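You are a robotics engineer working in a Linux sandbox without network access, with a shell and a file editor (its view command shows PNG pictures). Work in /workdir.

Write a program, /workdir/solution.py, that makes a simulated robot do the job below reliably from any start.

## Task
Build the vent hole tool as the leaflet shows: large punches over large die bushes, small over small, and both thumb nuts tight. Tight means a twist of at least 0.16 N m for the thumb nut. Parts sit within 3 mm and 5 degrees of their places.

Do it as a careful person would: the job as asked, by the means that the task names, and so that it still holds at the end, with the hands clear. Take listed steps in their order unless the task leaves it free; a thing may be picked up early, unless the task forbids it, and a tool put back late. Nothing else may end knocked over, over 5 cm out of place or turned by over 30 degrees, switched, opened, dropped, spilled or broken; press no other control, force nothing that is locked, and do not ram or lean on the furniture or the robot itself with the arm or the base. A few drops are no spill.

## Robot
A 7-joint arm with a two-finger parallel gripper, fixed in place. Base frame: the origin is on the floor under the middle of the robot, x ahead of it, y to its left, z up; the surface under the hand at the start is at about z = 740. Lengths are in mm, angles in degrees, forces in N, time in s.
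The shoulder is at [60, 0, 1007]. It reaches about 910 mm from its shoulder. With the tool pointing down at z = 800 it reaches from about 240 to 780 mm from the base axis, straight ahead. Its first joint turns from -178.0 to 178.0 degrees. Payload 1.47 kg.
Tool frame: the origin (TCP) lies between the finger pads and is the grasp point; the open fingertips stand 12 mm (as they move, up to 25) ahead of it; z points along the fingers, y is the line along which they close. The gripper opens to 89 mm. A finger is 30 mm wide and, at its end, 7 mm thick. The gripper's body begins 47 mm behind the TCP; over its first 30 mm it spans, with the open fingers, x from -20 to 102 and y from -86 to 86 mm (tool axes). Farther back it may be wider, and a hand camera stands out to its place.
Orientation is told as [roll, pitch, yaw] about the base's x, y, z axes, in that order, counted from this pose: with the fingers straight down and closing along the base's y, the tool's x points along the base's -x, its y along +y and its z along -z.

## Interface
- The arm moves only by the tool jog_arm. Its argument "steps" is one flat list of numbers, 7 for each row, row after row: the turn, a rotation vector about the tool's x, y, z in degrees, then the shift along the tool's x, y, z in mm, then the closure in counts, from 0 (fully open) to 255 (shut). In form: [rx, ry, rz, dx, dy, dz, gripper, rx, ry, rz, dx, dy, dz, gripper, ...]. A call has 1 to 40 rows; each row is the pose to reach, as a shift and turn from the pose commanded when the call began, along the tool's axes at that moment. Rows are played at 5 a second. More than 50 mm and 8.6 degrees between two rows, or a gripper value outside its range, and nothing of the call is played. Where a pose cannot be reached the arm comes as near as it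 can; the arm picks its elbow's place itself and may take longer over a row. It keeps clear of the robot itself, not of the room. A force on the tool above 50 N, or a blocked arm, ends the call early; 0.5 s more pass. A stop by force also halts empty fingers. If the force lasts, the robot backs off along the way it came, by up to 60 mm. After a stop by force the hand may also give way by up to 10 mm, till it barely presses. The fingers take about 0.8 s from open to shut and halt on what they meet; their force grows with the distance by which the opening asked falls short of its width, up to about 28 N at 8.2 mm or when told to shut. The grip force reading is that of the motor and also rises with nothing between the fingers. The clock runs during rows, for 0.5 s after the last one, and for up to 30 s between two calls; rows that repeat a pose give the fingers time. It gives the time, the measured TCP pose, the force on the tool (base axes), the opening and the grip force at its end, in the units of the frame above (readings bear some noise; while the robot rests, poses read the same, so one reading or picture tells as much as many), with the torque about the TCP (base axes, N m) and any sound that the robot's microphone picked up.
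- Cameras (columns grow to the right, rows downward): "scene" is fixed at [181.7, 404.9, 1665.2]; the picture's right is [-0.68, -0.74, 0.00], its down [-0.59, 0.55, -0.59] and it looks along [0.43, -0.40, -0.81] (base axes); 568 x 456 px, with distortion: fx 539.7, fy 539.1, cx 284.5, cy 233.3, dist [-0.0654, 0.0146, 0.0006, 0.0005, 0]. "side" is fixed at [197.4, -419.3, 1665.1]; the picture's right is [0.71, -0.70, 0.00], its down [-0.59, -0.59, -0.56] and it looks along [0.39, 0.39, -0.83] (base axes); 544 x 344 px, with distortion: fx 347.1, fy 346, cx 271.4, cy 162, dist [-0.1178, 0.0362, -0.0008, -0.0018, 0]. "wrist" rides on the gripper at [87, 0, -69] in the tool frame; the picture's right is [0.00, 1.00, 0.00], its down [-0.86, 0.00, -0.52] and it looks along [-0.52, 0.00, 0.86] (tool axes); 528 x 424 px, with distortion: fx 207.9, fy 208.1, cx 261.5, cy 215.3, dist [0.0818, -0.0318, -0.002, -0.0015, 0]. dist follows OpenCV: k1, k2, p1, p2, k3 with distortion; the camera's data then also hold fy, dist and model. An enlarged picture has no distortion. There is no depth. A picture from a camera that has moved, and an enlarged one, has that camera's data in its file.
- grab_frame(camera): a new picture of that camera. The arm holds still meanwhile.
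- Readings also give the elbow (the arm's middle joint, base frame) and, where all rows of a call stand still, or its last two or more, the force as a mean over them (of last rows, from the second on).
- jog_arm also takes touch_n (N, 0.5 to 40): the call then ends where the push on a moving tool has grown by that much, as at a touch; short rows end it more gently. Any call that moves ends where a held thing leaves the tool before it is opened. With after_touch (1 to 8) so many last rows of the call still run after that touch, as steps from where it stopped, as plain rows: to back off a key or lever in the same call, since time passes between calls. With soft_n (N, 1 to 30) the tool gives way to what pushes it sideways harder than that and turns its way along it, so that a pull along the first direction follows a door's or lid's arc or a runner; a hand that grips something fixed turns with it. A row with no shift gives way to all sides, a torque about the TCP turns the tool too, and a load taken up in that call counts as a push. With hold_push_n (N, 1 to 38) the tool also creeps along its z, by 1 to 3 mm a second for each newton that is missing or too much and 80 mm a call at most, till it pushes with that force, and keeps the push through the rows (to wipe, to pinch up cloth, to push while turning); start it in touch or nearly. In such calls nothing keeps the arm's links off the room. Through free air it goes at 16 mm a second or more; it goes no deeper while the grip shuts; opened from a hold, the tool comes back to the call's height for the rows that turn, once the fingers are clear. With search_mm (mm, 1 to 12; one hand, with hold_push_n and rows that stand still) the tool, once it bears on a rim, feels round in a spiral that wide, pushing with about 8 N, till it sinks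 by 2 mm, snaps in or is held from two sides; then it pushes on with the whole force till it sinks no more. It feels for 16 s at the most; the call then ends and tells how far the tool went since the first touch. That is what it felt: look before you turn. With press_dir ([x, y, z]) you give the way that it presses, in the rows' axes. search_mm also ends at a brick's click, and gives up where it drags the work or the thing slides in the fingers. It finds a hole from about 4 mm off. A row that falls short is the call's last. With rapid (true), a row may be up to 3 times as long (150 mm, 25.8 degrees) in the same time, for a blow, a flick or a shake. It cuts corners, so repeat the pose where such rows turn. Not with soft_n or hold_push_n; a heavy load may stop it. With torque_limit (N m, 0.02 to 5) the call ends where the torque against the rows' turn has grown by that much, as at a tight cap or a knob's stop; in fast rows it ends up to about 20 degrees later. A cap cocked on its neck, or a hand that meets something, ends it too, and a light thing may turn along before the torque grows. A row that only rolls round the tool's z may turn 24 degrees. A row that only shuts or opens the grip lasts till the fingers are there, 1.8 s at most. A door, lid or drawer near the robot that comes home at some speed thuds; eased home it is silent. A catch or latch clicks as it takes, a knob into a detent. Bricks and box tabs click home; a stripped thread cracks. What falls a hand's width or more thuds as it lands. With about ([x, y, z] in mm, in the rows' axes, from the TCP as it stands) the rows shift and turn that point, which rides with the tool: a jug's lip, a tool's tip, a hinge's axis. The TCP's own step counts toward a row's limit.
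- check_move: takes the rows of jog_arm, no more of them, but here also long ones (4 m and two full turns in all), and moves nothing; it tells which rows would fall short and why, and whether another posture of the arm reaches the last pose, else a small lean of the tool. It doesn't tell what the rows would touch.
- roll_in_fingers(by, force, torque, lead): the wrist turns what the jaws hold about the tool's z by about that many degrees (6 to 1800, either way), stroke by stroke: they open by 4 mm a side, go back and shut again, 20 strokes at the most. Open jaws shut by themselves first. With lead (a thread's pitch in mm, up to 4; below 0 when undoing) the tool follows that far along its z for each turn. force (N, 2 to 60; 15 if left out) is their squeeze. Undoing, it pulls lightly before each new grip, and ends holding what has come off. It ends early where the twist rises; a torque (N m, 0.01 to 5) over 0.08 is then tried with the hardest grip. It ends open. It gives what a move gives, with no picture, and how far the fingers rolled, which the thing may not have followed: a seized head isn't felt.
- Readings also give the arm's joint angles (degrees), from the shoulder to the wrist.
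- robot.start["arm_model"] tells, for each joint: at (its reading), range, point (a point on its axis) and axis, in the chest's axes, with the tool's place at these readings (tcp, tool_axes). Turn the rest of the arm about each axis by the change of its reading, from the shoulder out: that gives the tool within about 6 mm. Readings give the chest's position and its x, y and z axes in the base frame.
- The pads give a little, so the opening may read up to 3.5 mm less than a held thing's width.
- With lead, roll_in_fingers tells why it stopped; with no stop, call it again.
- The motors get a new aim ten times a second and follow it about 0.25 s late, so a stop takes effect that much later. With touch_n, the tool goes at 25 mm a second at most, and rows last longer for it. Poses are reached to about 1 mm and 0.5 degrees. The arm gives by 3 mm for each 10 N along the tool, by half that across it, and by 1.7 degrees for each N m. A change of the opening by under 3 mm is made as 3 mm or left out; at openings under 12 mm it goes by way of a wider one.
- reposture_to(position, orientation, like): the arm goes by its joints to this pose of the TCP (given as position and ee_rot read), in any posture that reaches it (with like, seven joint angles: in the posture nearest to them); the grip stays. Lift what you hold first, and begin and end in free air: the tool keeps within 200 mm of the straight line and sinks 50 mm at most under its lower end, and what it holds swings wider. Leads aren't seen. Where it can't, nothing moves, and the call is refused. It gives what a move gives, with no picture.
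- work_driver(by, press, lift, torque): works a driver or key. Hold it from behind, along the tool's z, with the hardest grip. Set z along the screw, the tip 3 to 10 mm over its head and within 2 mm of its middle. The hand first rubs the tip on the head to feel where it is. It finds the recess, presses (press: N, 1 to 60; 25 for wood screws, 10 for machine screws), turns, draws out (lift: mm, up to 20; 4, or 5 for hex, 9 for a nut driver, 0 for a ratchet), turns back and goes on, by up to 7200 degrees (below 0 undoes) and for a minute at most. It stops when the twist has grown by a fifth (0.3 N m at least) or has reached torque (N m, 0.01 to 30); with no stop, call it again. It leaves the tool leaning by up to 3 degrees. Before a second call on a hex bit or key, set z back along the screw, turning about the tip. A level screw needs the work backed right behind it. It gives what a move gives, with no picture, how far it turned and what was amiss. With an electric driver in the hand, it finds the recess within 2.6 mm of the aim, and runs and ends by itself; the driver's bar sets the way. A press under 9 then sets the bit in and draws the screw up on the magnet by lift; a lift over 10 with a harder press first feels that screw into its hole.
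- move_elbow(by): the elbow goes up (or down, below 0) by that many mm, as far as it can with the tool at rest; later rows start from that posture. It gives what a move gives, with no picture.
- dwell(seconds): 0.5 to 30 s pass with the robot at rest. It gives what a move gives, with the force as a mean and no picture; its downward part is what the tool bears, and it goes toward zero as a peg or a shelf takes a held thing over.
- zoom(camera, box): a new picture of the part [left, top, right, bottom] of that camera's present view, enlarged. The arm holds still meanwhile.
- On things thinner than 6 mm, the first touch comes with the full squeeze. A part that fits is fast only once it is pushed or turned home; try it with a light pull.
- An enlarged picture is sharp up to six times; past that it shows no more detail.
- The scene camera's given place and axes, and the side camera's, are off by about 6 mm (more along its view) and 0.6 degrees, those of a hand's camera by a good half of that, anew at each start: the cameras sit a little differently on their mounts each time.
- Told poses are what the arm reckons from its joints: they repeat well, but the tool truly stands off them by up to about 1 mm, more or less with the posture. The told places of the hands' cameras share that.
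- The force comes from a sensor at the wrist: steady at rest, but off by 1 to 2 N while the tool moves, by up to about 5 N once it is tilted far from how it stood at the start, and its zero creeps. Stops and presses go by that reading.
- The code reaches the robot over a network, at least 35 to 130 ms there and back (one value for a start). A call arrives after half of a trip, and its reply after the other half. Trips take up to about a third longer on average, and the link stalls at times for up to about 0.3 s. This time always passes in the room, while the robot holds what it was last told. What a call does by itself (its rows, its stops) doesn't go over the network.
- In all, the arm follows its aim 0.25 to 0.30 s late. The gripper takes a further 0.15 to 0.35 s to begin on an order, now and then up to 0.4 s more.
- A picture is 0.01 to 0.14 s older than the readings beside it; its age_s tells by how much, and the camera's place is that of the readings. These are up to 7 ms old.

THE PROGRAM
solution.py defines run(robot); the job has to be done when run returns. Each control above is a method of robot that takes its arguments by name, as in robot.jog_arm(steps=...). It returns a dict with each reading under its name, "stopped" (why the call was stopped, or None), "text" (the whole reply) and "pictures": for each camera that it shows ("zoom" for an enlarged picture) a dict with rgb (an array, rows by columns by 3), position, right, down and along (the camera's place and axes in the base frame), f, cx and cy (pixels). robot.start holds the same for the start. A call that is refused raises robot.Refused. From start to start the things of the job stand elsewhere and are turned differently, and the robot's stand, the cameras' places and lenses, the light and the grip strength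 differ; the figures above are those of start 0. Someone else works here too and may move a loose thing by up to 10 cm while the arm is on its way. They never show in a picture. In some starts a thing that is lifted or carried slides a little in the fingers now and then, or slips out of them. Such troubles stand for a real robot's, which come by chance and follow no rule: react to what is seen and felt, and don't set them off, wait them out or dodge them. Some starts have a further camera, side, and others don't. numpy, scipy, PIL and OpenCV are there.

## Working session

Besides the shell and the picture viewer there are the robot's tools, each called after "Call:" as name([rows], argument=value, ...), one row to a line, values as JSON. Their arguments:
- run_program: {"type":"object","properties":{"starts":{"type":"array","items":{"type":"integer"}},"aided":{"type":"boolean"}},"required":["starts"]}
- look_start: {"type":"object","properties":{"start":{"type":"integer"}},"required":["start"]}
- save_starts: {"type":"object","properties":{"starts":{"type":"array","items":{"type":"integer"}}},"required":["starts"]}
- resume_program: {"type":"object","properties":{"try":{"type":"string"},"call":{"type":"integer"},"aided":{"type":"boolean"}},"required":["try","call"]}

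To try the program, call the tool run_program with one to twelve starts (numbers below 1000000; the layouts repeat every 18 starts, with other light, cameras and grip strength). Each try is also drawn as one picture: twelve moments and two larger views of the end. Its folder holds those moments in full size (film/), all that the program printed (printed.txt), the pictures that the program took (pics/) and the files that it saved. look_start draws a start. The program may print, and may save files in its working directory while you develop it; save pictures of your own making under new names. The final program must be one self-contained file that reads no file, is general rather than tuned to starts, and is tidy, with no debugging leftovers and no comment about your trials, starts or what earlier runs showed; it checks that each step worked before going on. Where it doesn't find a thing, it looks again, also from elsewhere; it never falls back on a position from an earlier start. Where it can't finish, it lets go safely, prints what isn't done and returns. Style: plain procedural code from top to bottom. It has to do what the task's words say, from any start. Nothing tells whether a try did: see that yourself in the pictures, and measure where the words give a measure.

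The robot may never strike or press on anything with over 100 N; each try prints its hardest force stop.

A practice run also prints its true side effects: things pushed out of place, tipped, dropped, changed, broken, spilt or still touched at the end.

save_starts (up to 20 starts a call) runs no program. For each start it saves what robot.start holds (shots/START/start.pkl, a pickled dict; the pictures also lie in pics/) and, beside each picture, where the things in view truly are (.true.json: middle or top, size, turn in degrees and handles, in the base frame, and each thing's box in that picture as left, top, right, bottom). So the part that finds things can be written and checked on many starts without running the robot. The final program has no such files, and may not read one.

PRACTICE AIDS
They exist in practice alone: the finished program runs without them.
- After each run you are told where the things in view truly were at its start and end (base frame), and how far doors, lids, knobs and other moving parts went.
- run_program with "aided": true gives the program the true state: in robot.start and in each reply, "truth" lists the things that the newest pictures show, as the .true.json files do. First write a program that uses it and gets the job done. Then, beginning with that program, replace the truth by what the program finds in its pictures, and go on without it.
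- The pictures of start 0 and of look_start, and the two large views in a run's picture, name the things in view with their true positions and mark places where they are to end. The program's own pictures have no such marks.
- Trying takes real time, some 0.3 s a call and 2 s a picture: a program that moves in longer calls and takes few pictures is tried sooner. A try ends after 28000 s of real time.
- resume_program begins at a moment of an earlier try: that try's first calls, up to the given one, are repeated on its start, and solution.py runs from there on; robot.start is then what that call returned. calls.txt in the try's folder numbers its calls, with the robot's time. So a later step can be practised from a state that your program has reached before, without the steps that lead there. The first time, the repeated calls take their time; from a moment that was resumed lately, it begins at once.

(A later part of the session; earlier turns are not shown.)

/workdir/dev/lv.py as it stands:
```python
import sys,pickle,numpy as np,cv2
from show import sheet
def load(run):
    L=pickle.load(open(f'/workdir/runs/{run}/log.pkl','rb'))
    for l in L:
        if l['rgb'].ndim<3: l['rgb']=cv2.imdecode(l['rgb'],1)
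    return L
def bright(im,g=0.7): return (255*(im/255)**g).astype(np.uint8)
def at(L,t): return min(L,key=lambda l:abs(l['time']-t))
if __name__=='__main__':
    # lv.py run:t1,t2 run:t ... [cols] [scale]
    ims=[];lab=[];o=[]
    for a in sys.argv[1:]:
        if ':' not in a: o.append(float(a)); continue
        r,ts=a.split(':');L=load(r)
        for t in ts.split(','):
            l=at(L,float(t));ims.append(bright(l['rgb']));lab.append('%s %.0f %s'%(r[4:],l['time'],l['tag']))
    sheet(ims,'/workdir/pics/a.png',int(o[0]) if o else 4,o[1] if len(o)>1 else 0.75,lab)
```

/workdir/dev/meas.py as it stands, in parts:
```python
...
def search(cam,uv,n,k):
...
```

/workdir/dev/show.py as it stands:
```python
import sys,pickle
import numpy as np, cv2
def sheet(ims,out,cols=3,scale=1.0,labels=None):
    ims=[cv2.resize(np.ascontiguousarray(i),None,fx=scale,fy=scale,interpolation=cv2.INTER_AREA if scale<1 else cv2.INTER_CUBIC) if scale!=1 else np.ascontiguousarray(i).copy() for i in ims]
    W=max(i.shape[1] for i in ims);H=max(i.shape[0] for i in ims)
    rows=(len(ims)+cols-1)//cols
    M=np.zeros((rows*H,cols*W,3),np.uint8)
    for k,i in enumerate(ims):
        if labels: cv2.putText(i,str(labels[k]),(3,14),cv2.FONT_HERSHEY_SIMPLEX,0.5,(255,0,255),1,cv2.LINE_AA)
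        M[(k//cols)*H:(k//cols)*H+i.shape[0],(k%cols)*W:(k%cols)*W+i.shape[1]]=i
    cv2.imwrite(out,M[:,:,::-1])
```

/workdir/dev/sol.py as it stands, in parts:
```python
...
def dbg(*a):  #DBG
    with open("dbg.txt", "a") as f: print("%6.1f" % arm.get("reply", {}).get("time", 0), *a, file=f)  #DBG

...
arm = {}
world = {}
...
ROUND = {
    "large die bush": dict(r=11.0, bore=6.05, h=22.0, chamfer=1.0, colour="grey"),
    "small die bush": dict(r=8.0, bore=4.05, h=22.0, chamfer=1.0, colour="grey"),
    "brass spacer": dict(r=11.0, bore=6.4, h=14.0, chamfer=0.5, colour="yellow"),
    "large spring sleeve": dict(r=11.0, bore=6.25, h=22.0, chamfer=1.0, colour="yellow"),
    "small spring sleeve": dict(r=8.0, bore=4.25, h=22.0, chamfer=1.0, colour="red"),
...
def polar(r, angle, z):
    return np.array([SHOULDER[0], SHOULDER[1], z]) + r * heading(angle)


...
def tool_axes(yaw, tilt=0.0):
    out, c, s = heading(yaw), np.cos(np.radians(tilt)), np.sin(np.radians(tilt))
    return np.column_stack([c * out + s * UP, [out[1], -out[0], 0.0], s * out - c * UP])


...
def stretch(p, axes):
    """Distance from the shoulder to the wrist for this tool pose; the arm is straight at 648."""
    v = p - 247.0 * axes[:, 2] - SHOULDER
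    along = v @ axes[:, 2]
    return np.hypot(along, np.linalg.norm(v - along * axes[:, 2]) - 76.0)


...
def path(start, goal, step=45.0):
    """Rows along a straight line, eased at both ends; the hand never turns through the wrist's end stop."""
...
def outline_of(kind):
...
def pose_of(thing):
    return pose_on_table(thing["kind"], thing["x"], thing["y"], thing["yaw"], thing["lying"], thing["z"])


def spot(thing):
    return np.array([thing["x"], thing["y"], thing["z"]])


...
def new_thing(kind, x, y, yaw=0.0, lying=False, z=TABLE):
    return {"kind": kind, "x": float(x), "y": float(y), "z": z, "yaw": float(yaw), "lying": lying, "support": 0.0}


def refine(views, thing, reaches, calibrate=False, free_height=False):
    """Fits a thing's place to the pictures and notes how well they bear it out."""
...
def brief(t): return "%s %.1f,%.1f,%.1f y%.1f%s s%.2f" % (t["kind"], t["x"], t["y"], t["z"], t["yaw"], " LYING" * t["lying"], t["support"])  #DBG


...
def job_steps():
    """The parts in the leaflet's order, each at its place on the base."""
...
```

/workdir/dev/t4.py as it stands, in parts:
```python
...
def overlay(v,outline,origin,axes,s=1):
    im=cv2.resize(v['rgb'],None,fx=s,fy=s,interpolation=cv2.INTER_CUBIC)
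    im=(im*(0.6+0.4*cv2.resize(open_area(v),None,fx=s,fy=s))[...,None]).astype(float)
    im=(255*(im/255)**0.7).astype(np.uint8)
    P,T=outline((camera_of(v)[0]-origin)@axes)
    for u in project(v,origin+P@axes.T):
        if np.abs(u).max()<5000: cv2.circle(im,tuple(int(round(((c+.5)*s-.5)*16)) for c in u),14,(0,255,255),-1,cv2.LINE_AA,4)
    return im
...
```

```bash
cd /workdir; cut -c1-700 runs/012_start1/dbg.txt | grep -v "oblong\|stock" | grep -v "^time\|^position\|^ee_rot\|^joint\|^elbow\|^chest" | cut -c1-420
```

```text
 507.6 STEP 16 buffer ring call 0
 512.1  look buffer ring 636.1,10.1,740.0 y0.0 s0.81 -> ['buffer ring 636.0,10.7,740.0 y0.0 s0.83', 'large die bush 637.4,10.7,740.0 y0.0 s0.72']
 514.2  hover (6.0, np.float64(0.0), 0, 0.0, 0.0, np.float64(2.0), True) [ 0.46 -0.17  0.  ] yaw 0.0 s0.51 err [-0.15 -0.07 -0.55]
 518.1  taken gap 22.7 err [-0.15  0.53  0.05] [0.06] s0.12 free [-2.2  -2.1   1.06]
 547.5  look buffer ring 635.5,11.3,740.0 y0.0 s0.81 -> ['buffer ring 635.7,11.2,740.0 y0.0 s0.83', 'large die bush 637.2,11.3,740.0 y0.0 s0.67']
 549.6  hover (6.0, np.float64(0.0), 0, 0.0, 0.0, np.float64(2.0), True) [-0.   -0.25  0.  ] yaw 0.0 s0.58 err [0.07 0.46 0.35]
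 553.4  taken gap 23.2 err [-0.13  0.26  0.05] [-0.3] s0.21 free [-1.75 -1.83  1.25]
 558.0  held [-2.09 -2.52  0.75] s0.58 slid 0.06 gap 23.2
 559.4   lined up [-0.19  0.28  3.1 ] [-0.1, -0.3, 164.8]
 562.2   down [-0.14 -0.03 -1.4 ] [0.6, 0.4, 2.0] [-0.1, -0.2, 164.8]
 566.1  seated [ 0.29 -0.13  0.  ] s0.59
 566.1 STEP 17 buffer ring call 53
 569.0  look buffer ring 496.9,-78.7,740.0 y0.0 s0.79 -> ['buffer ring 497.3,-78.9,740.0 y0.0 s0.87', 'large die bush 498.8,-79.1,740.0 y0.0 s0.75']
 574.6  hover (6.0, np.float64(0.9), -150, 0.0, 0.0, np.float64(2.0), True) [-0.37 -0.03  0.  ] yaw 0.0 s0.58 err [-0.03 -0.83 -0.15]
 578.2  taken gap 22.7 err [-0.13 -0.03 -0.05] [0.41] s0.38 free [-1.8  -2.43  0.22]
 586.8  held [-2.01 -2.15  1.23] s0.66 slid 0.22 gap 22.7
 588.1   lined up [-0.02 -0.2   2.7 ] [0.0, 0.0, -172.8]
 590.3   down [ 0.08 -0.1  -1.5 ] [-0.3, 1.1, 3.6] [0.0, 0.0, -172.8]
 594.1  seated [ 0.07 -0.14  0.  ] s0.56
 594.1 STEP 18 thumb nut call 71
 597.0  look thumb nut 426.0,-277.4,740.0 y0.0 s0.88 -> ['thumb nut 425.7,-277.8,740.0 y0.0 s0.76', 'brass spacer 423.6,-284.0,740.0 y0.0 s0.18']
 599.2  hover (6.0, np.float64(0.0), 0, 0.0, 0.0, np.float64(3.0), True) [-0.47  0.06  0.  ] yaw 0.0 s0.63 err [0.25 0.17 0.06]
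 603.0  taken gap 28.5 err [-0.05  0.07 -0.04] [-0.44] s0.54 free [2.87 3.   1.98]
 607.7  held [2.48 2.23 1.47] s0.51 slid 0.23 gap 28.5
 609.1   lined up [0.45 0.51 3.5 ] [0.2, 0.0, 164.7]
 611.1   nut touch [ 0.35  0.11 12.9 ] time: 611.1
ft_force: [-0.1, 0.3, -0.1]
wrist_torque: [-0.02, 0.07, -0.02]
finger_gap: 28.5
gripper_force: 27.8
stopped in row 7: the force on the tool changed by as much as was asked; the commanded pose now lies on the row's line, as far along as the tool got ['stopped', 'text', 'time', 'position', 'ee_rot', 'ft_force', 'wrist_torque', 'finger_gap', 'gripper_force', 'joint angles', 'elbow', "joints allow a turn about the tool's z of", 'chest position', 'chest axes', 'stopped in row 7', 'pictures']
 673.2   roll [ 0.28 -0.16 10.6 ] time: 673.2
ft_force: [0.2, 0.3, 0.4]
mean force: [0.24, 0.16, 0.39]
wrist_torque: [-0.04, 0.04, -0.03]
finger_gap: 42.9
gripper_force: 0.1
fingers rolled: 1050.0
strokes: 7 {'stopped': None, 'time': 673.2, 'position': [560.1, -134.7, 873.4], 'ee_rot': [0.3, -0.1, 14.1], 'ft_force': [0.2, 0.3, 0.4], 'mean force': [0.24, 0.16, 0.39], 'wrist_torque': [-0.04, 0.04, -0.03], 'finger_gap': 42.9, 'gripper_force': 0.1, 'joint angles': [114.4, -25.3, -124.4, 112.8, -25.1, 55.0, 168.3], 'elbow': [162.0, -121.1, 1258.9], 'chest position': [0.1, -0.1, 1007.2], 'chest axes': [[1.0, 0.0, 0.
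 735.5   roll [0.91 0.07 7.81] time: 735.5
ft_force: [0.2, 0.6, 0.6]
mean force: [0.31, 0.46, 0.63]
wrist_torque: [-0.08, 0.04, -0.02]
finger_gap: 44.0
gripper_force: 0.0
fingers rolled: 890.0
strokes: 6 {'stopped': None, 'time': 735.5, 'position': [560.4, -134.5, 870.6], 'ee_rot': [-0.1, -0.8, 23.6], 'ft_force': [0.2, 0.6, 0.6], 'mean force': [0.31, 0.46, 0.63], 'wrist_torque': [-0.08, 0.04, -0.02], 'finger_gap': 44.0, 'gripper_force': 0.0, 'joint angles': [113.2, -25.6, -123.3, 113.8, -26.1, 53.7, 159.5], 'elbow': [160.1, -122.9, 1259.3], 'chest position': [0.1, -0.1, 1007.2], 'chest axes': [[1.0, 0.0, 0
 771.5   roll [ 0.1  -0.19  7.41] time: 771.5
ft_force: [0.7, 0.5, 0.3]
mean force: [0.87, 0.37, 0.26]
wrist_torque: [-0.08, 0.11, -0.03]
finger_gap: 43.5
gripper_force: 0.1
fingers rolled: 311.0
strokes: 4
stopped: the twist at the wrist rose to the torque asked for {'stopped': 'the twist at the wrist rose to the torque asked for', 'time': 771.5, 'position': [559.8, -135.1, 870.2], 'ee_rot': [-1.0, -0.5, 82.0], 'ft_force': [0.7, 0.5, 0.3], 'mean force': [0.87, 0.37, 0.26], 'wrist_torque': [-0.08, 0.11, -0.03], 'finger_gap': 43.5, 'gripper_force': 0.1, 'joint angles': [104.8, -33.4, -112.2, 113.2, -36.5, 57.6, 107.9], '
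 775.1  seated [-0.2   1.22  0.  ] s0.62
 775.1 STEP 19 thumb nut call 94
 779.0  look thumb nut 652.0,-511.4,740.0 y0.0 s0.86 -> ['thumb nut 651.8,-511.6,740.0 y0.0 s0.76', 'large spring sleeve 651.5,-518.5,740.0 y0.0 s0.20']
 780.8  hover (6.0, np.float64(8.6), 0, 24.0, -9.0, np.float64(4.3), False) [-0.22  0.16  0.  ] yaw 0.0 s0.59 err [ 0.03 -0.41 -0.49]
 784.8  taken gap 29.6 err [ 0.03 -0.01  0.01] [-0.44] s0.53 free [-0.67 -0.54  0.15]
 788.3  held [-1.78 -4.63 -4.6 ] s0.59 slid 1.32 gap 29.6
 792.3  set down thumb nut 566.0,-424.1,740.0 y140.0 s0.00 736.1645690077772
 797.6  look thumb nut 566.0,-424.1,740.0 y140.0 s1.00 -> ['thumb nut 567.1,-425.1,740.0 y140.0 s0.75', 'brass spacer 565.1,-431.8,740.0 y140.0 s0.20']
 799.6  hover (6.0, np.float64(0.0), 0, 0.0, 0.0, np.float64(3.0), True) [-0.82 -1.3   0.  ] yaw 0.0 s0.63 err [-0.78 -0.15 -0.44]
 803.4  taken gap 29.6 err [-0.08 -0.05  0.16] [-0.39] s0.57 free [3.16 3.24 2.03]
 809.8  held [-0.89 -0.76 -0.71] s0.45 slid 0.70 gap 29.6
 810.8  held [0.85 0.81 0.62] s0.46 slid 0.21 gap 29.6
 812.2   lined up [-0.33  0.2   2.93] [0.1, 0.6, -172.6]
 814.8   nut touch [-0.43  0.1   7.23] time: 814.8
ft_force: [-0.7, 0.3, -0.3]
wrist_torque: [-0.1, 0.1, -0.02]
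finger_gap: 28.8
gripper_force: 27.9
 877.8   roll [0.92 0.81 4.56] time: 877.8
ft_force: [0.1, 0.5, 0.5]
mean force: [0.41, 0.51, -0.18]
wrist_torque: [-0.07, 0.02, -0.03]
finger_gap: 42.9
gripper_force: 0.1
fingers rolled: 1050.0
strokes: 7 {'stopped': None, 'time': 877.8, 'position': [560.1, 34.2, 868.3], 'ee_rot': [-1.4, -0.3, 36.7], 'ft_force': [0.1, 0.5, 0.5], 'mean force': [0.41, 0.51, -0.18], 'wrist_torque': [-0.07, 0.02, -0.03], 'finger_gap': 42.9, 'gripper_force': 0.1, 'joint angles': [130.5, -21.8, -122.4, 118.3, -25.0, 51.4, 165.3], 'elbow': [180.8, -74.0, 1269.0], 'chest position': [0.1, -0.1, 1007.2], 'chest axes': [[1.0, 0.0, 0.0
 940.2   roll [0.33 0.5  0.63] time: 940.2
ft_force: [0.4, 0.7, 0.9]
mean force: [0.41, 0.72, 0.86]
wrist_torque: [-0.1, 0.07, -0.01]
finger_gap: 43.5
gripper_force: 0.0
fingers rolled: 890.0
strokes: 6 {'stopped': None, 'time': 940.2, 'position': [560.3, 33.5, 864.4], 'ee_rot': [-0.2, 0.5, 46.4], 'ft_force': [0.4, 0.7, 0.9], 'mean force': [0.41, 0.72, 0.86], 'wrist_torque': [-0.1, 0.07, -0.01], 'finger_gap': 43.5, 'gripper_force': 0.0, 'joint angles': [129.9, -24.1, -121.5, 117.0, -26.5, 53.2, 156.3], 'elbow': [187.1, -82.0, 1263.2], 'chest position': [0.1, -0.1, 1007.2], 'chest axes': [[1.0, 0.0, 0.0], 
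 974.7   roll [-0.73 -1.07 -0.44] time: 974.7
ft_force: [0.3, 0.7, 0.6]
mean force: [0.31, 0.68, 0.53]
wrist_torque: [-0.11, 0.06, -0.02]
finger_gap: 43.5
gripper_force: 0.1
fingers rolled: 207.0
strokes: 4
stopped: the twist at the wrist rose to the torque asked for {'stopped': 'the twist at the wrist rose to the torque asked for', 'time': 974.7, 'position': [560.3, 34.3, 863.3], 'ee_rot': [0.5, -0.6, -106.6], 'ft_force': [0.3, 0.7, 0.6], 'mean force': [0.31, 0.68, 0.53], 'wrist_torque': [-0.11, 0.06, -0.02], 'finger_gap': 43.5, 'gripper_force': 0.1, 'joint angles': [115.1, -54.5, -94.7, 114.1, -58.9, 72.9, -30.5], 'el
 978.4  seated [-0.36 -1.03  0.  ] s0.59
```

View /workdir/runs/012_start1/film.png

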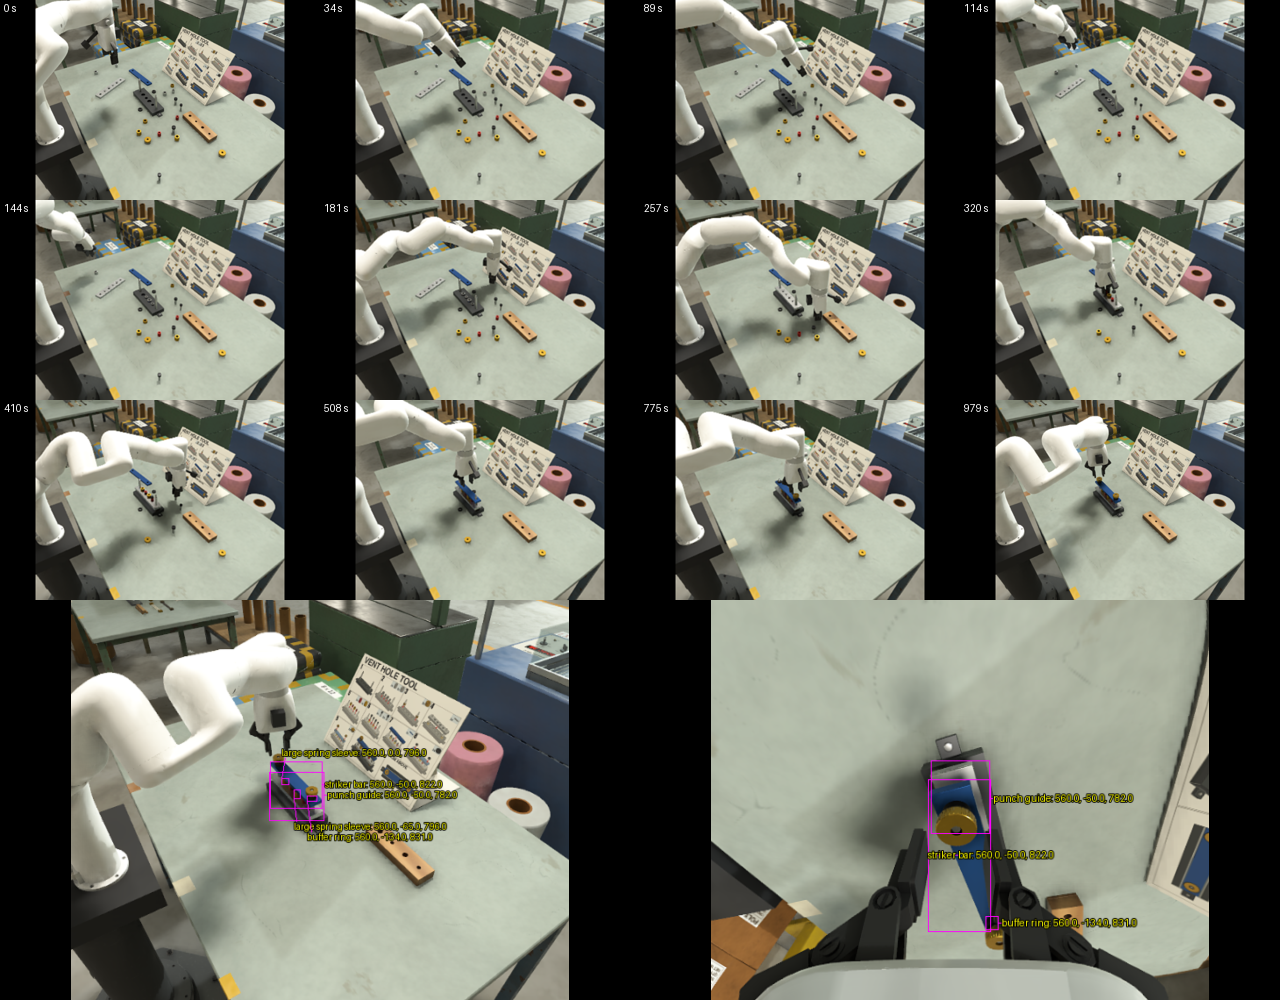

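```bash
cd /workdir/dev; python3 lv.py 012_start1:553.4,558,566.1,597,599.2,603,607.7,673.2,771.5,775.1,784.8,788.3,797.6,799.6,809.8,978.4 4 0.72
```

```text
(no output)
```

View /workdir/pics/a.png

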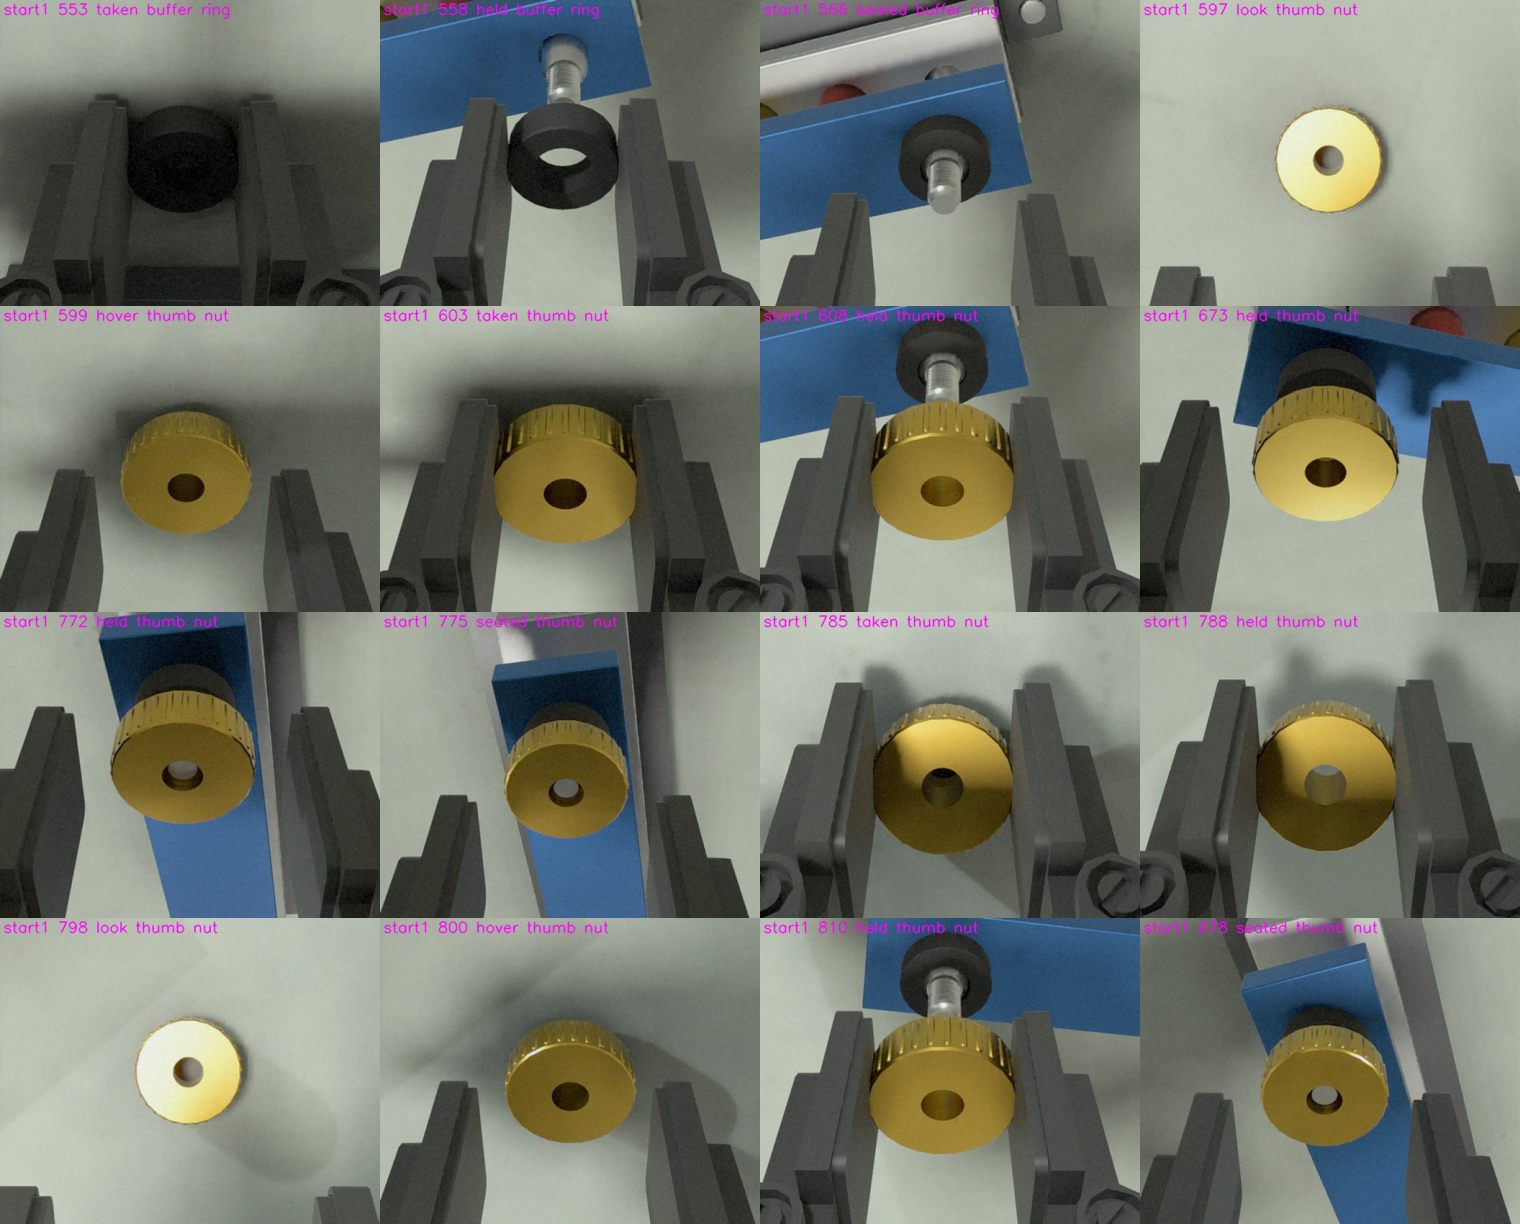

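```bash
cd /workdir/dev; cat > v3.py <<'E'
import sol; from sol import *
from lv import load,bright,at
from t4 import overlay
from show import sheet
a,w=pickle.load(open('../runs/012_start1/state18.pkl','rb')); arm.update(a); world.update(w)
L=load('012_start1')
k='thumb nut'
sets=[([at(L,597),at(L,599.2)],(425.7,-277.8)),([at(L,779),at(L,780.8)],(651.8,-511.6))]
res=[]
for h in (13,13.5,14,14.5,15):
  for r,ch in ((15,0),(15,.5),(15,1.0),(15.3,0.5),(15.3,1.0)):
    for bore in (4.05,4.3):
        ROUND[k].update(h=h,r=r,chamfer=ch,bore=bore)
        s=[refine(v,new_thing(k,*p),(1.5,.8,.4))['support'] for v,p in sets]
        res.append((np.mean(s),h,r,ch,bore))
for x in sorted(res,reverse=True)[:8]: print(x)
_,h,r,ch,bore=max(res); ROUND[k].update(h=h,r=r,chamfer=ch,bore=bore)
ims=[]
for v,p in sets:
    t=refine(v,new_thing(k,*p),(1.5,.8,.4))
    for vv in v:
        print([brief(refine([vv],dict(t),(1.,.5,.4),free_height=f)) for f in (0,1)])
        ims.append(overlay(vv,outline_of(k),*pose_of(t),2)[150:700,250:800])
for tt in (797.6,799.6):
    v=at(L,tt); print(tt,brief(refine([v],new_thing(k,567,-425),(6.,1.5,.8,.4))), v['joints'])
for tt,i in ((775.1,18),(978.4,19)):
    s=job_steps()[i]; v=at(L,tt)
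    for dz in (-1,0,1,2,3):
        t=refine([v],dict(s,z=s['z']+dz),(6.,1.5,.8,.4)); print(dz,spot(t)-spot(s),round(t['support'],2))
    ims.append(overlay(v,outline_of(k),*pose_of(s),2)[150:700,250:800])
sheet(ims,'../pics/a.png',3,0.9)
E
python3 v3.py
```

```text
(np.float64(0.7434065956331695), 14.5, 15, 0.5, 4.3)
(np.float64(0.7421624058085304), 15, 15, 0.5, 4.3)
(np.float64(0.720120130262393), 14, 15, 0.5, 4.3)
(np.float64(0.7184461458298085), 14, 15, 0, 4.3)
(np.float64(0.7155478816926928), 14.5, 15, 0, 4.3)
(np.float64(0.7154817671274732), 15, 15.3, 0.5, 4.3)
(np.float64(0.7102825749772587), 14.5, 15.3, 0.5, 4.3)
(np.float64(0.7080893461161422), 14.5, 15, 0.5, 4.05)
['thumb nut 425.8,-278.1,740.0 y0.0 s0.76', 'thumb nut 425.1,-277.6,733.3 y0.0 s0.97']
['thumb nut 425.3,-277.8,740.0 y0.0 s0.72', 'thumb nut 425.3,-277.8,740.0 y0.0 s0.72']
['thumb nut 651.7,-511.3,740.0 y0.0 s0.77', 'thumb nut 651.1,-510.7,733.6 y0.0 s0.96']
['thumb nut 651.5,-511.4,740.0 y0.0 s0.75', 'thumb nut 651.6,-511.5,740.4 y0.0 s0.75']
797.6 thumb nut 567.0,-425.3,740.0 y0.0 s0.76 [83.6, -43.5, -112.5, 105.3, -63.0, 42.4, 39.1]
799.6 thumb nut 566.3,-426.4,740.0 y0.0 s0.73 [107.4, -65.0, -123.0, 70.5, -53.3, 71.1, 23.8]
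-1 [ 0.24  1.69 -1.  ] 0.68
0 [0.09 0.76 0.  ] 0.74
1 [-0.04  0.02  1.  ] 0.76
2 [-0.17 -0.75  2.  ] 0.76
3 [-0.33 -1.57  3.  ] 0.72
-1 [-0.75 -1.82 -1.  ] 0.63
0 [-0.46 -0.94  0.  ] 0.71
1 [-0.21 -0.14  1.  ] 0.73
2 [0.04 0.64 2.  ] 0.73
3 [0.31 1.49 3.  ] 0.68
```

View /workdir/pics/a.png

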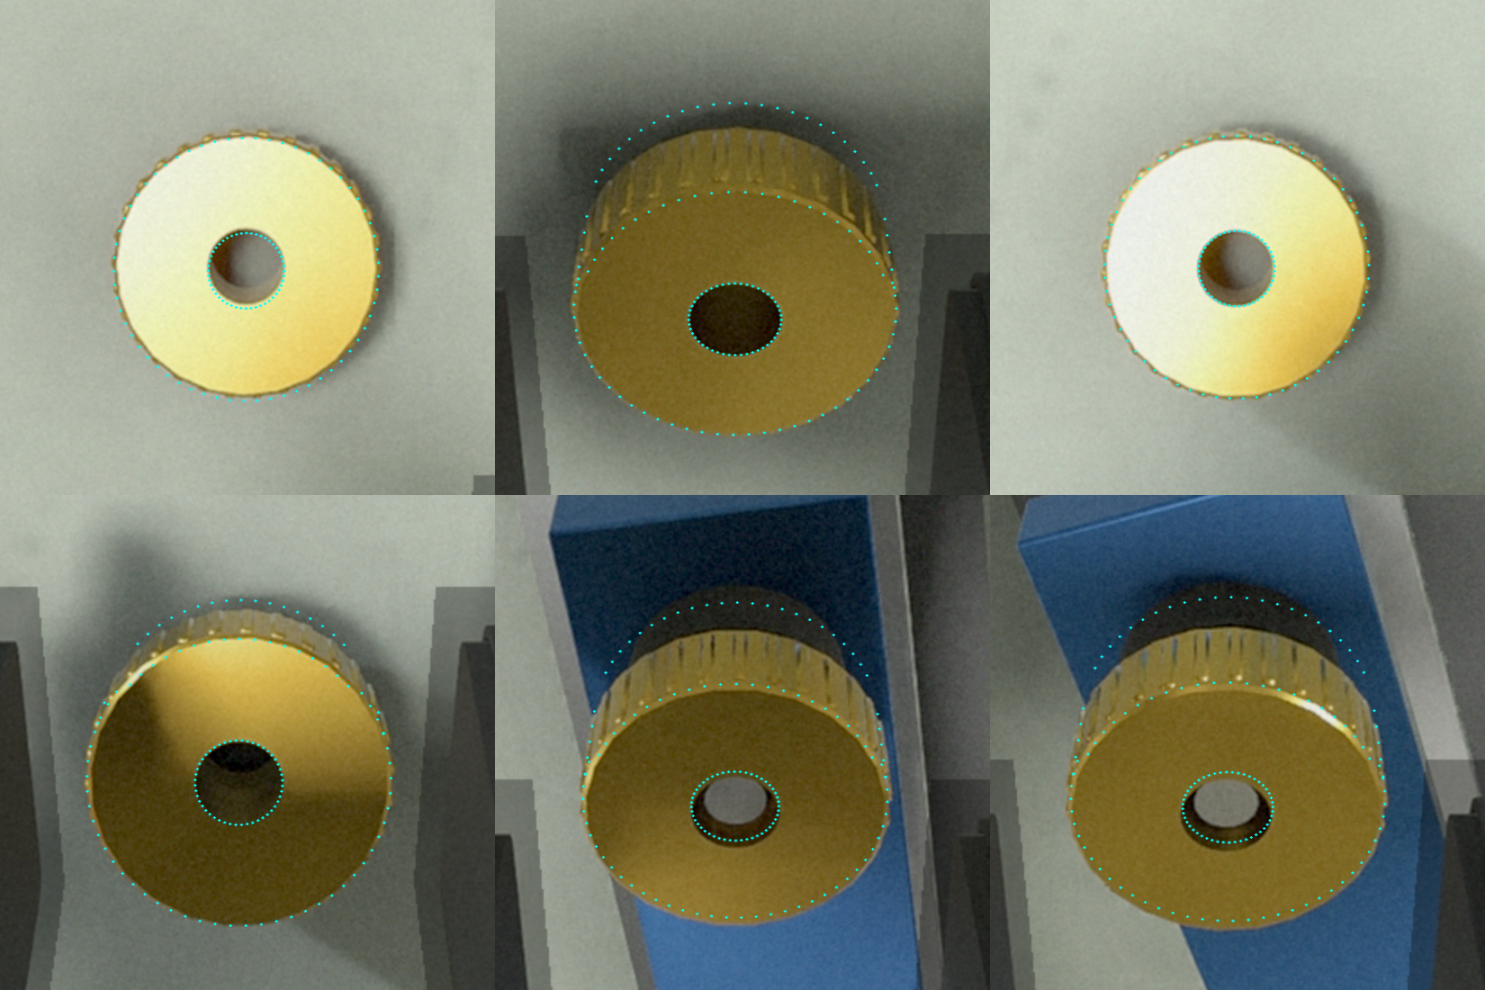

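```bash
cd /workdir; grep -l "left the tool" runs/*/dbg.txt; for f in $(grep -l "left the tool" runs/*/dbg.txt); do echo $f; grep -B5 -A12 "left the tool" $f | grep -v "oblong\|stock" | cut -c1-190; done; grep -h " held " runs/0{09,10}_*/dbg.txt | awk '{print}' | grep -v "\[ *-\?[01]\.[0-9]* *-\?[012]\.[0-9]* *-\?[01]\.[0-9]* *\]" | cut -c1-150
```

```text
runs/009_start4/dbg.txt
runs/010_start4/dbg.txt
runs/010_start5/dbg.txt
runs/009_start4/dbg.txt
 738.5    stop: None [316.4, -66.5, 959.5] [-1.8, -0.2, 0.6] ['out of reach, approached as far as the arm can: row 10 (row 10: joint 2, 4 at its end (1 is at the shoulder); short by 44.0 mm 
 738.5  look striker bar 300.8,268.6,740.0 y267.8 s0.87 -> ['striker bar 298.9,268.0,740.0 y267.8 s0.87', 'striker bar 298.9,268.0,740.0 y447.8 s0.87']
 742.0  hover (6.0, 0.0, -140, 0.0, 0.0, np.float64(2.0), True) [0.84 0.97 0.  ] yaw 0.1 s0.90 err [0.39 0.27 0.36]
 746.9  taken gap 34.1 err [ 0.39 -0.33  0.26] [-0.5] s0.63 free [-1.22 -1.65 -1.3 ]
 748.6    stop: stopped in row 5: the held thing left the tool; the commanded pose is now the measured one [299.3, 268.6, 796.8] [-0.1, 0.4, -0.4] []
 778.7    stop: None [339.7, -14.7, 952.3] [-1.3, -0.5, 0.8] ['out of reach, approached as far as the arm can: row 10 (row 10: joint 2, 4 at its end (1 is at the shoulder); short by 46.0 mm 
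 778.7  look striker bar 298.2,270.8,740.0 y267.6 s0.87 -> ['striker bar 296.8,269.6,740.0 y447.7 s0.88', 'striker bar 296.8,269.6,740.0 y267.7 s0.88']
 782.5  hover (6.0, 0.0, 39, 0.0, 0.0, np.float64(2.0), True) [0.24 1.3  0.  ] yaw -0.2 s0.91 err [ 0.44 -0.95 -0.04]
 787.3  taken gap 34.1 err [-0.36  0.05  0.16] [0.97] s-1.00 free [ 0.68 -1.77 -0.27]
runs/010_start4/dbg.txt
 485.6  seated [-0.09  0.44  0.  ] s0.69
 485.6 STEP 12 large punch call 339
 488.1  look large punch 466.8,46.5,740.0 y0.0 s0.73 -> ['large punch 466.7,46.0,740.0 y0.0 s0.95', 'small punch 468.6,45.1,740.0 y0.0 s0.41']
 490.2  hover (6.0, np.float64(0.0), 0, 0.0, 0.0, np.float64(32.5), True) [ 0.27 -0.01  0.  ] yaw 0.0 s0.68 err [-0.69 -0.86 -0.89]
 494.4  taken gap 17.6 err [ 0.31 -0.06  0.31] [0.25] s0.58 free [-0.64 -1.    0.21]
 497.6    stop: stopped in row 5: the held thing left the tool; the commanded pose is now the measured one [-66.84  43.46  -8.9 ] [0.2, 0.6, -0.3] []
 522.3  look large punch 745.0,-51.2,740.0 y0.0 s0.74 -> ['large punch 745.4,-51.4,740.0 y0.0 s0.94', 'small punch 747.3,-50.9,740.0 y0.0 s0.39']
 524.8  hover (6.0, np.float64(0.2), -30, 0.0, 0.0, np.float64(32.5), True) [ 0.27 -0.29  0.  ] yaw 0.0 s0.73 err [-0.11  0.69  0.31]
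 529.2  taken gap 17.6 err [ 0.09 -0.01  0.21] [0.61] s0.74 free [-0.01 -0.73  0.1 ]
 533.3  held [-0.59 -0.71  0.22] s0.86 slid 0.06 gap 17.6
 533.3   steer [ 0.46 -0.04 12.  ] yaw -150 0.0
 534.2   steer [-0.34  0.26  7.5 ] yaw -150 0.0
 535.0   lined up [-0.04  0.16  2.5 ] [0.0, 0.2, 120.5]
 540.7   down [ 0.36 -0.44  0.  ] [-1.1, 0.7, 3.8] [0.0, 0.2, 120.4]
 542.3    stop: None [ 0.37 -0.22  2.9 ] [0.3, 0.7, -0.3] []
runs/010_start5/dbg.txt
 189.4  seated [ 0.62 -0.85  0.  ] s0.63
 189.4 STEP 5 brass spacer call 132
 192.8  look brass spacer 363.6,159.3,740.0 y0.0 s0.76 -> ['brass spacer 363.7,157.3,740.0 y0.0 s0.94', 'large spring sleeve 364.3,157.0,740.0 y0.0 s0.72']
 195.5  hover (6.0, np.float64(0.0), 0, 0.0, 0.0, np.float64(6.0), True) [ 0.72 -0.67  0.  ] yaw 0.0 s0.84 err [0.05 0.09 0.22]
 200.1  taken gap 21.6 err [-0.65  0.29 -0.48] [0.19] s0.87 free [ 0.67  0.53 -0.04]
 201.7    stop: stopped in row 5: the held thing left the tool; the commanded pose is now the measured one [-0.95 -0.14  0.05] [0.3, -0.4, 0.3] []
 231.5  look brass spacer 362.3,160.3,740.0 y0.0 s0.80 -> ['brass spacer 362.7,158.1,740.0 y0.0 s0.94', 'large spring sleeve 363.2,157.8,740.0 y0.0 s0.73']
 234.2  hover (6.0, np.float64(0.0), 0, 0.0, 0.0, np.float64(6.0), True) [ 1.06 -0.47  0.  ] yaw 0.0 s0.85 err [ 0.55 -0.01  0.42]
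 238.5  taken gap 20.8 err [-0.15 -1.21  0.12] [-0.06] s0.88 free [0.4  0.49 0.12]
 243.3  held [0.54 0.56 0.  ] s0.79 slid 0.05 gap 20.8
 243.3   steer [ 0.36  0.37 12.2 ] yaw -82 12.0
 244.4   steer [-0.34 -0.03  6.7 ] yaw -82 12.0
 245.2   lined up [ 0.26 -0.48  3.59] [-0.4, 0.1, -172.6]
 250.5   down [-0.48 -0.44 -0.71] [-2.7, -1.7, 1.0] [-0.3, 0.0, -172.7]
 148.5  held [-17.3   -6.32  -2.88] s0.20 slid 10.00 gap 21.1
 149.6  held [-9.97 -0.07 -1.14] s0.17 slid 8.32 gap 21.1
 150.7  held [-8.77  1.17  0.03] s0.18 slid 8.60 gap 21.1
 177.1  held [-7.77  1.48  6.68] s0.17 slid 9.50 gap 21.1
 178.2  held [ 2.45 11.27  2.25] s0.21 slid 8.33 gap 21.1
 179.3  held [ 2.4  11.23  2.24] s0.20 slid 8.32 gap 21.1
 532.1  held [1.64 4.06 0.65] s0.30 slid 2.35 gap 13.6
  68.4  held [16.08 20.75 21.54] s0.21 slid 7.28 gap 15.2
  69.5  held [20.83 25.46 18.73] s0.15 slid 6.53 gap 15.2
  70.5  held [21.66 26.85 13.89] s0.19 slid 5.96 gap 15.2
 100.8  held [-3.22  5.14 -4.15] s0.15 slid 7.05 gap 15.2
 101.8  held [-2.9   5.64 -4.64] s0.14 slid 7.28 gap 15.2
 102.9  held [-1.96  6.6  -4.21] s0.14 slid 7.37 gap 15.2
 266.9  held [-5.29  3.9   0.49] s0.18 slid 7.98 gap 22.0
 268.0  held [-7.19  1.16  0.66] s0.15 slid 7.41 gap 22.0
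 269.1  held [-6.75  1.8  -0.07] s0.17 slid 7.40 gap 22.0
 299.2  held [-10.54  -2.62   3.42] s0.17 slid 7.86 gap 22.0
 300.3  held [-14.67  -7.48  -0.54] s0.20 slid 7.49 gap 22.0
 301.5  held [-8.95 -1.84  2.49] s0.17 slid 6.94 gap 22.0
 231.6  held [-2.19 -2.04  1.22] s0.83 slid 0.10 gap 22.0
 748.6    stop: stopped in row 5: the held thing left the tool; the commanded pose is now the measured one [299.3, 268.6, 796.8] [-0.1, 0.4, -0.4] []
  85.2    stop: stopped in row 5: it sank and bears again, or is held from two sides; the commanded pose is now the measured one [ -1.4   0.1 -11.6] [
 389.3    stop: stopped in row 5: it sank and bears again, or is held from two sides; the commanded pose is now the measured one [ -0.9   0.  -33.2] [
 583.2    stop: stopped in row 5: it sank and bears again, or is held from two sides; the commanded pose is now the measured one [ -2.1   2.  -31.6] [
 263.5  held [-0.43 -5.3   0.51] s0.63 slid 0.00 gap 42.0
 282.3   help {'hold_push_n': 10.0, 'search_mm': 2.5} [-0.62 -0.09  4.2 ] [1.2, 0.4, -2.6] stopped in row 5: it sank and bears again, or is held from 
 290.9  held [-0.45 -5.05  0.59] s0.62 slid 0.00 gap 42.0
 312.5   help {'hold_push_n': 10.0, 'search_mm': 2.5} [-0.11  0.55  4.1 ] [0.3, 1.8, -2.5] stopped in row 5: it sank and bears again, or is held from 
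 324.5  held [ 0.22 -5.14  0.06] s0.66 slid 0.00 gap 42.0
 497.6    stop: stopped in row 5: the held thing left the tool; the commanded pose is now the measured one [-66.84  43.46  -8.9 ] [0.2, 0.6, -0.3] []
 488.7  held [ 0.8  -4.07  1.37] s0.95 slid 0.11 gap 33.8
```

```bash
cd /workdir/dev; cat t2.py | head -40; cat > v4.py <<'E'
import json,glob,numpy as np
for s in range(18):
    T={}
    for f in glob.glob(f'../shots/{s}/**/*.true.json',recursive=True):
        d=json.load(open(f))
        if s==0 and not T: print(str(d)[:400])
        for t in (d if isinstance(d,list) else d.get('things',[])):
            T[(t['name'],tuple(t.get('middle',t.get('top'))))]=t
    o=[]
    for (n,m),t in T.items():
        if n in('striker bar','punch guide'):
            r=np.hypot(m[0]-60,m[1]); b=np.degrees(np.arctan2(m[1],m[0]-60))
            yaw=[v for k,v in t.items() if 'turn' in k][0]
            o.append('%s (%d,%d) r%d rel%d'%(n[:7],m[0],m[1],r,(yaw-b+90)%180-90))
    print(s,o)
E
python3 v4.py
```

```text
import sol,sys,json,os; from sol import *
sol.dbg=lambda *a:print(*a)
def truth(s): return json.load(open(f'/workdir/shots/{s%18}/pics/000_scene.true.json'))['things']
def report(found,s):
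    T=truth(s)
    for f in found:
        t=min(T,key=lambda t:np.hypot(t['centre'][0]-f['x'],t['centre'][1]-f['y']));d=np.hypot(t['centre'][0]-f['x'],t['centre'][1]-f['y'])
        print('  %-20s %4.0f %4.0f s=%.2f'%(f['kind'],f['x'],f['y'],f['support']),('ok %.1f'%d if t['name']==f['kind'] else 'WRONG '+t['name']) if d<12 else '-',np.array(f.get('tint',0)),f.get('rivals',[])[:2])
if __name__=='__main__':
  for s in map(int,sys.argv[1:]):
    V=pickle.load(open(f'/workdir/runs/007_start{s}/log.pkl','rb'))
    arm['mount']=np.zeros(6)
    t=time.time();b=find_oblong(V,'base',whole_table(3.0));print('t',time.time()-t)
    if s==0: arm['mount']=np.array([3.48,0.2,2.51,0.24,0.32,0.13])
    O=[b]
    for k in ('rack','punch guide','striker bar'): O.append(find_oblong(V,k,whole_table(3.0),O))
    O=[o for o in O if o]
    O.append(find_leaflet(V,O));print('t',time.time()-t)
    O=[o for o in O if o]
    F=find_round(V,whole_table(1.0),O);print('t',time.time()-t)
    report(F,s)
{'time_s': 0.0, 'things': [{'name': 'large die bush', 'centre': [786.0, 241.0, 751.0], 'size': [22.0, 21.0, 22.0], 'yaw': 44.0, 'tilt': 0, 'foot_top_z': [740.0, 762.0]}, {'name': 'large spring sleeve', 'centre': [774.0, -383.0, 751.0], 'size': [22.0, 21.0, 22.0], 'yaw': 3.0, 'tilt': 0, 'foot_top_z': [740.0, 762.0], 'box': [115, 270, 129, 281]}, {'name': 'large punch', 'centre': [821.0, -256.0, 760Traceback (most recent call last):
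  File "/workdir/dev/v4.py", line 8, in <module>
    T[(t['name'],tuple(t.get('middle',t.get('top'))))]=t
                 ~~~~~^^^^^^^^^^^^^^^^^^^^^^^^^^^^^^
TypeError: 'NoneType' object is not iterable
```

```bash
cd /workdir/dev; cat > v4.py <<'E'
import json,numpy as np
for s in range(18):
    T=json.load(open(f'/workdir/shots/{s}/pics/000_scene.true.json'))['things']
    o=[]
    for t in T:
        n,m=t['name'],t['centre']
        if n in('striker bar','punch guide'):
            r=np.hypot(m[0]-60,m[1]); b=np.degrees(np.arctan2(m[1],m[0]-60))
            o.append('%s (%d,%d) yaw%d r%d rel%d'%(n[:7],m[0],m[1],t['yaw'],r,(t['yaw']-b+90)%180-90))
    print(s,o)
E
python3 v4.py; python3 - <<'E'
import sys; sys.path.insert(0,'/workdir/dev')
from sol import *
for z in (765,800,830,900):
    print(z,[max(r for r in range(300,900) if stretch(polar(r,0,z),tool_axes(0,t))<643) for t in (0,5,10,15,20)])
E
```

```text
0 ['punch g (639,308) yaw-90 r655 rel61', 'striker (726,326) yaw-84 r741 rel69']
1 ['punch g (443,182) yaw-157 r424 rel-2', 'striker (641,187) yaw-85 r610 rel77']
2 ['punch g (623,219) yaw-93 r604 rel65', 'striker (714,70) yaw101 r657 rel-85']
3 ['punch g (471,-25) yaw109 r411 rel-67', 'striker (503,272) yaw-79 r519 rel69']
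4 ['punch g (641,158) yaw-96 r602 rel68', 'striker (356,197) yaw87 r355 rel53']
5 ['punch g (580,298) yaw85 r599 rel55', 'striker (699,71) yaw-92 r642 rel81']
6 ['punch g (574,425) yaw-78 r666 rel62', 'striker (733,442) yaw-81 r805 rel65']
7 ['punch g (470,449) yaw-75 r608 rel57', 'striker (697,363) yaw108 r733 rel78']
8 ['punch g (456,534) yaw-102 r664 rel24', 'striker (602,605) yaw-90 r812 rel41']
9 ['punch g (589,553) yaw-76 r765 rel57', 'striker (725,462) yaw-76 r809 rel69']
10 ['punch g (609,465) yaw-98 r719 rel41', 'striker (718,434) yaw-114 r788 rel32']
11 ['punch g (576,432) yaw86 r672 rel46', 'striker (799,397) yaw-75 r838 rel76']
12 ['punch g (634,308) yaw-91 r651 rel60', 'striker (709,315) yaw-81 r721 rel73']
13 ['punch g (453,330) yaw-86 r513 rel53', 'striker (659,173) yaw-100 r623 rel63']
14 ['punch g (697,520) yaw46 r822 rel6', 'striker (808,370) yaw-171 r834 rel-17']
15 ['punch g (428,197) yaw157 r417 rel-51', 'striker (606,470) yaw-62 r720 rel77']
16 ['punch g (662,269) yaw-86 r659 rel69', 'striker (805,332) yaw49 r815 rel24']
17 ['punch g (531,562) yaw-133 r733 rel-3', 'striker (738,509) yaw102 r847 rel65']
765 [718, 740, 760, 779, 797]
800 [717, 739, 760, 780, 798]
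830 [715, 737, 758, 778, 798]
900 [703, 726, 748, 770, 791]
```

```bash
cd /workdir; python3 - <<'E'
import re,glob,collections,numpy as np
S=collections.defaultdict(list)
for f in glob.glob('runs/01[02]_*/dbg.txt'):
    k=None
    for l in open(f):
        m=re.search(r'STEP \d+ (.*) call',l)
        if m: k=m.group(1).replace('large ','').replace('small ','')
        m=re.search(r'(seated|hover|taken|held|look) .*?\[([^\]]*)\].* s(-?\d\.\d+)',l)
        if m and m.group(1)!='look':
            S[k,m.group(1)].append((float(m.group(3)),np.linalg.norm(np.array(m.group(2).split(),float)[:2])))
for k in sorted(S):
    a=np.array(S[k]); print(k,len(a),'s',np.round(np.sort(a[:,0])[:4],2),'med',np.median(a[:,0]).round(2),'off max',np.round(np.sort(a[:,1])[-3:],1))
E
```

```text
('brass spacer', 'held') 11 s [0.37 0.4  0.46 0.72] med 0.74 off max [0.8 1.2 1.3]
('brass spacer', 'hover') 12 s [0.72 0.79 0.8  0.8 ] med 0.83 off max [0.7 1.  1.2]
('brass spacer', 'seated') 10 s [0.61 0.61 0.61 0.62] med 0.63 off max [0.8 0.9 1.1]
('brass spacer', 'taken') 12 s [0.39 0.55 0.59 0.79] med 0.87 off max [0.8 1.1 1.2]
('buffer ring', 'held') 2 s [0.58 0.66] med 0.62 off max [2.9 3.3]
('buffer ring', 'hover') 18 s [0.4  0.43 0.44 0.44] med 0.71 off max [0.7 0.7 0.8]
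('buffer ring', 'seated') 2 s [0.56 0.59] med 0.57 off max [0.2 0.3]
('buffer ring', 'taken') 18 s [0.08 0.11 0.12 0.12] med 0.15 off max [0.7 0.7 0.8]
('die bush', 'held') 26 s [0.33 0.43 0.46 0.5 ] med 0.86 off max [1.4 2.  2.1]
('die bush', 'hover') 25 s [0.68 0.68 0.69 0.7 ] med 0.73 off max [0.6 0.7 0.8]
('die bush', 'seated') 23 s [0.7  0.72 0.72 0.73] med 0.76 off max [0.6 0.7 0.9]
('die bush', 'taken') 25 s [0.36 0.43 0.44 0.45] med 0.8 off max [0.8 0.9 1.1]
('punch', 'held') 16 s [0.36 0.49 0.63 0.65] med 0.76 off max [0.9 1.  1. ]
('punch', 'hover') 16 s [0.53 0.56 0.6  0.62] med 0.73 off max [0.8 0.8 1. ]
('punch', 'seated') 15 s [0.59 0.61 0.61 0.61] med 0.64 off max [0.8 0.9 1.6]
('punch', 'taken') 16 s [0.34 0.39 0.48 0.48] med 0.57 off max [0.5 0.6 0.9]
('punch guide', 'held') 8 s [0.55 0.55 0.58 0.59] med 0.6 off max [5.1 5.1 5.3]
('punch guide', 'hover') 7 s [0.03 0.64 0.65 0.65] med 0.65 off max [0.8 0.9 2. ]
('punch guide', 'seated') 5 s [0.67 0.68 0.7  0.7 ] med 0.7 off max [0.3 0.3 0.7]
('punch guide', 'taken') 6 s [0.54 0.59 0.62 0.62] med 0.62 off max [0.4 0.4 0.6]
('spring sleeve', 'held') 19 s [0.4  0.42 0.48 0.5 ] med 0.72 off max [1.2 1.2 1.2]
('spring sleeve', 'hover') 24 s [0.06 0.1  0.11 0.12] med 0.76 off max [5.7 7.6 7.8]
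('spring sleeve', 'seated') 18 s [0.66 0.7  0.7  0.7 ] med 0.74 off max [1.  1.1 1.3]
('spring sleeve', 'taken') 19 s [0.41 0.47 0.48 0.48] med 0.76 off max [0.9 1.  1.1]
('striker bar', 'held') 4 s [0.88 0.91 0.93 0.95] med 0.92 off max [0.9 2.  4.1]
('striker bar', 'hover') 4 s [0.87 0.91 0.92 0.93] med 0.92 off max [0.6 0.7 0.8]
('striker bar', 'seated') 3 s [0.88 0.92 0.92] med 0.92 off max [0.2 0.5 0.8]
('striker bar', 'taken') 4 s [0.69 0.9  0.93 0.94] med 0.92 off max [0.4 0.6 0.9]
('thumb nut', 'held') 4 s [0.45 0.46 0.51 0.59] med 0.48 off max [1.2 3.3 5. ]
('thumb nut', 'hover') 3 s [0.59 0.63 0.63] med 0.63 off max [0.3 0.5 1.5]
('thumb nut', 'seated') 2 s [0.59 0.62] med 0.6 off max [1.1 1.2]
('thumb nut', 'taken') 3 s [0.53 0.54 0.57] med 0.54 off max [0.  0.1 0.1]
```

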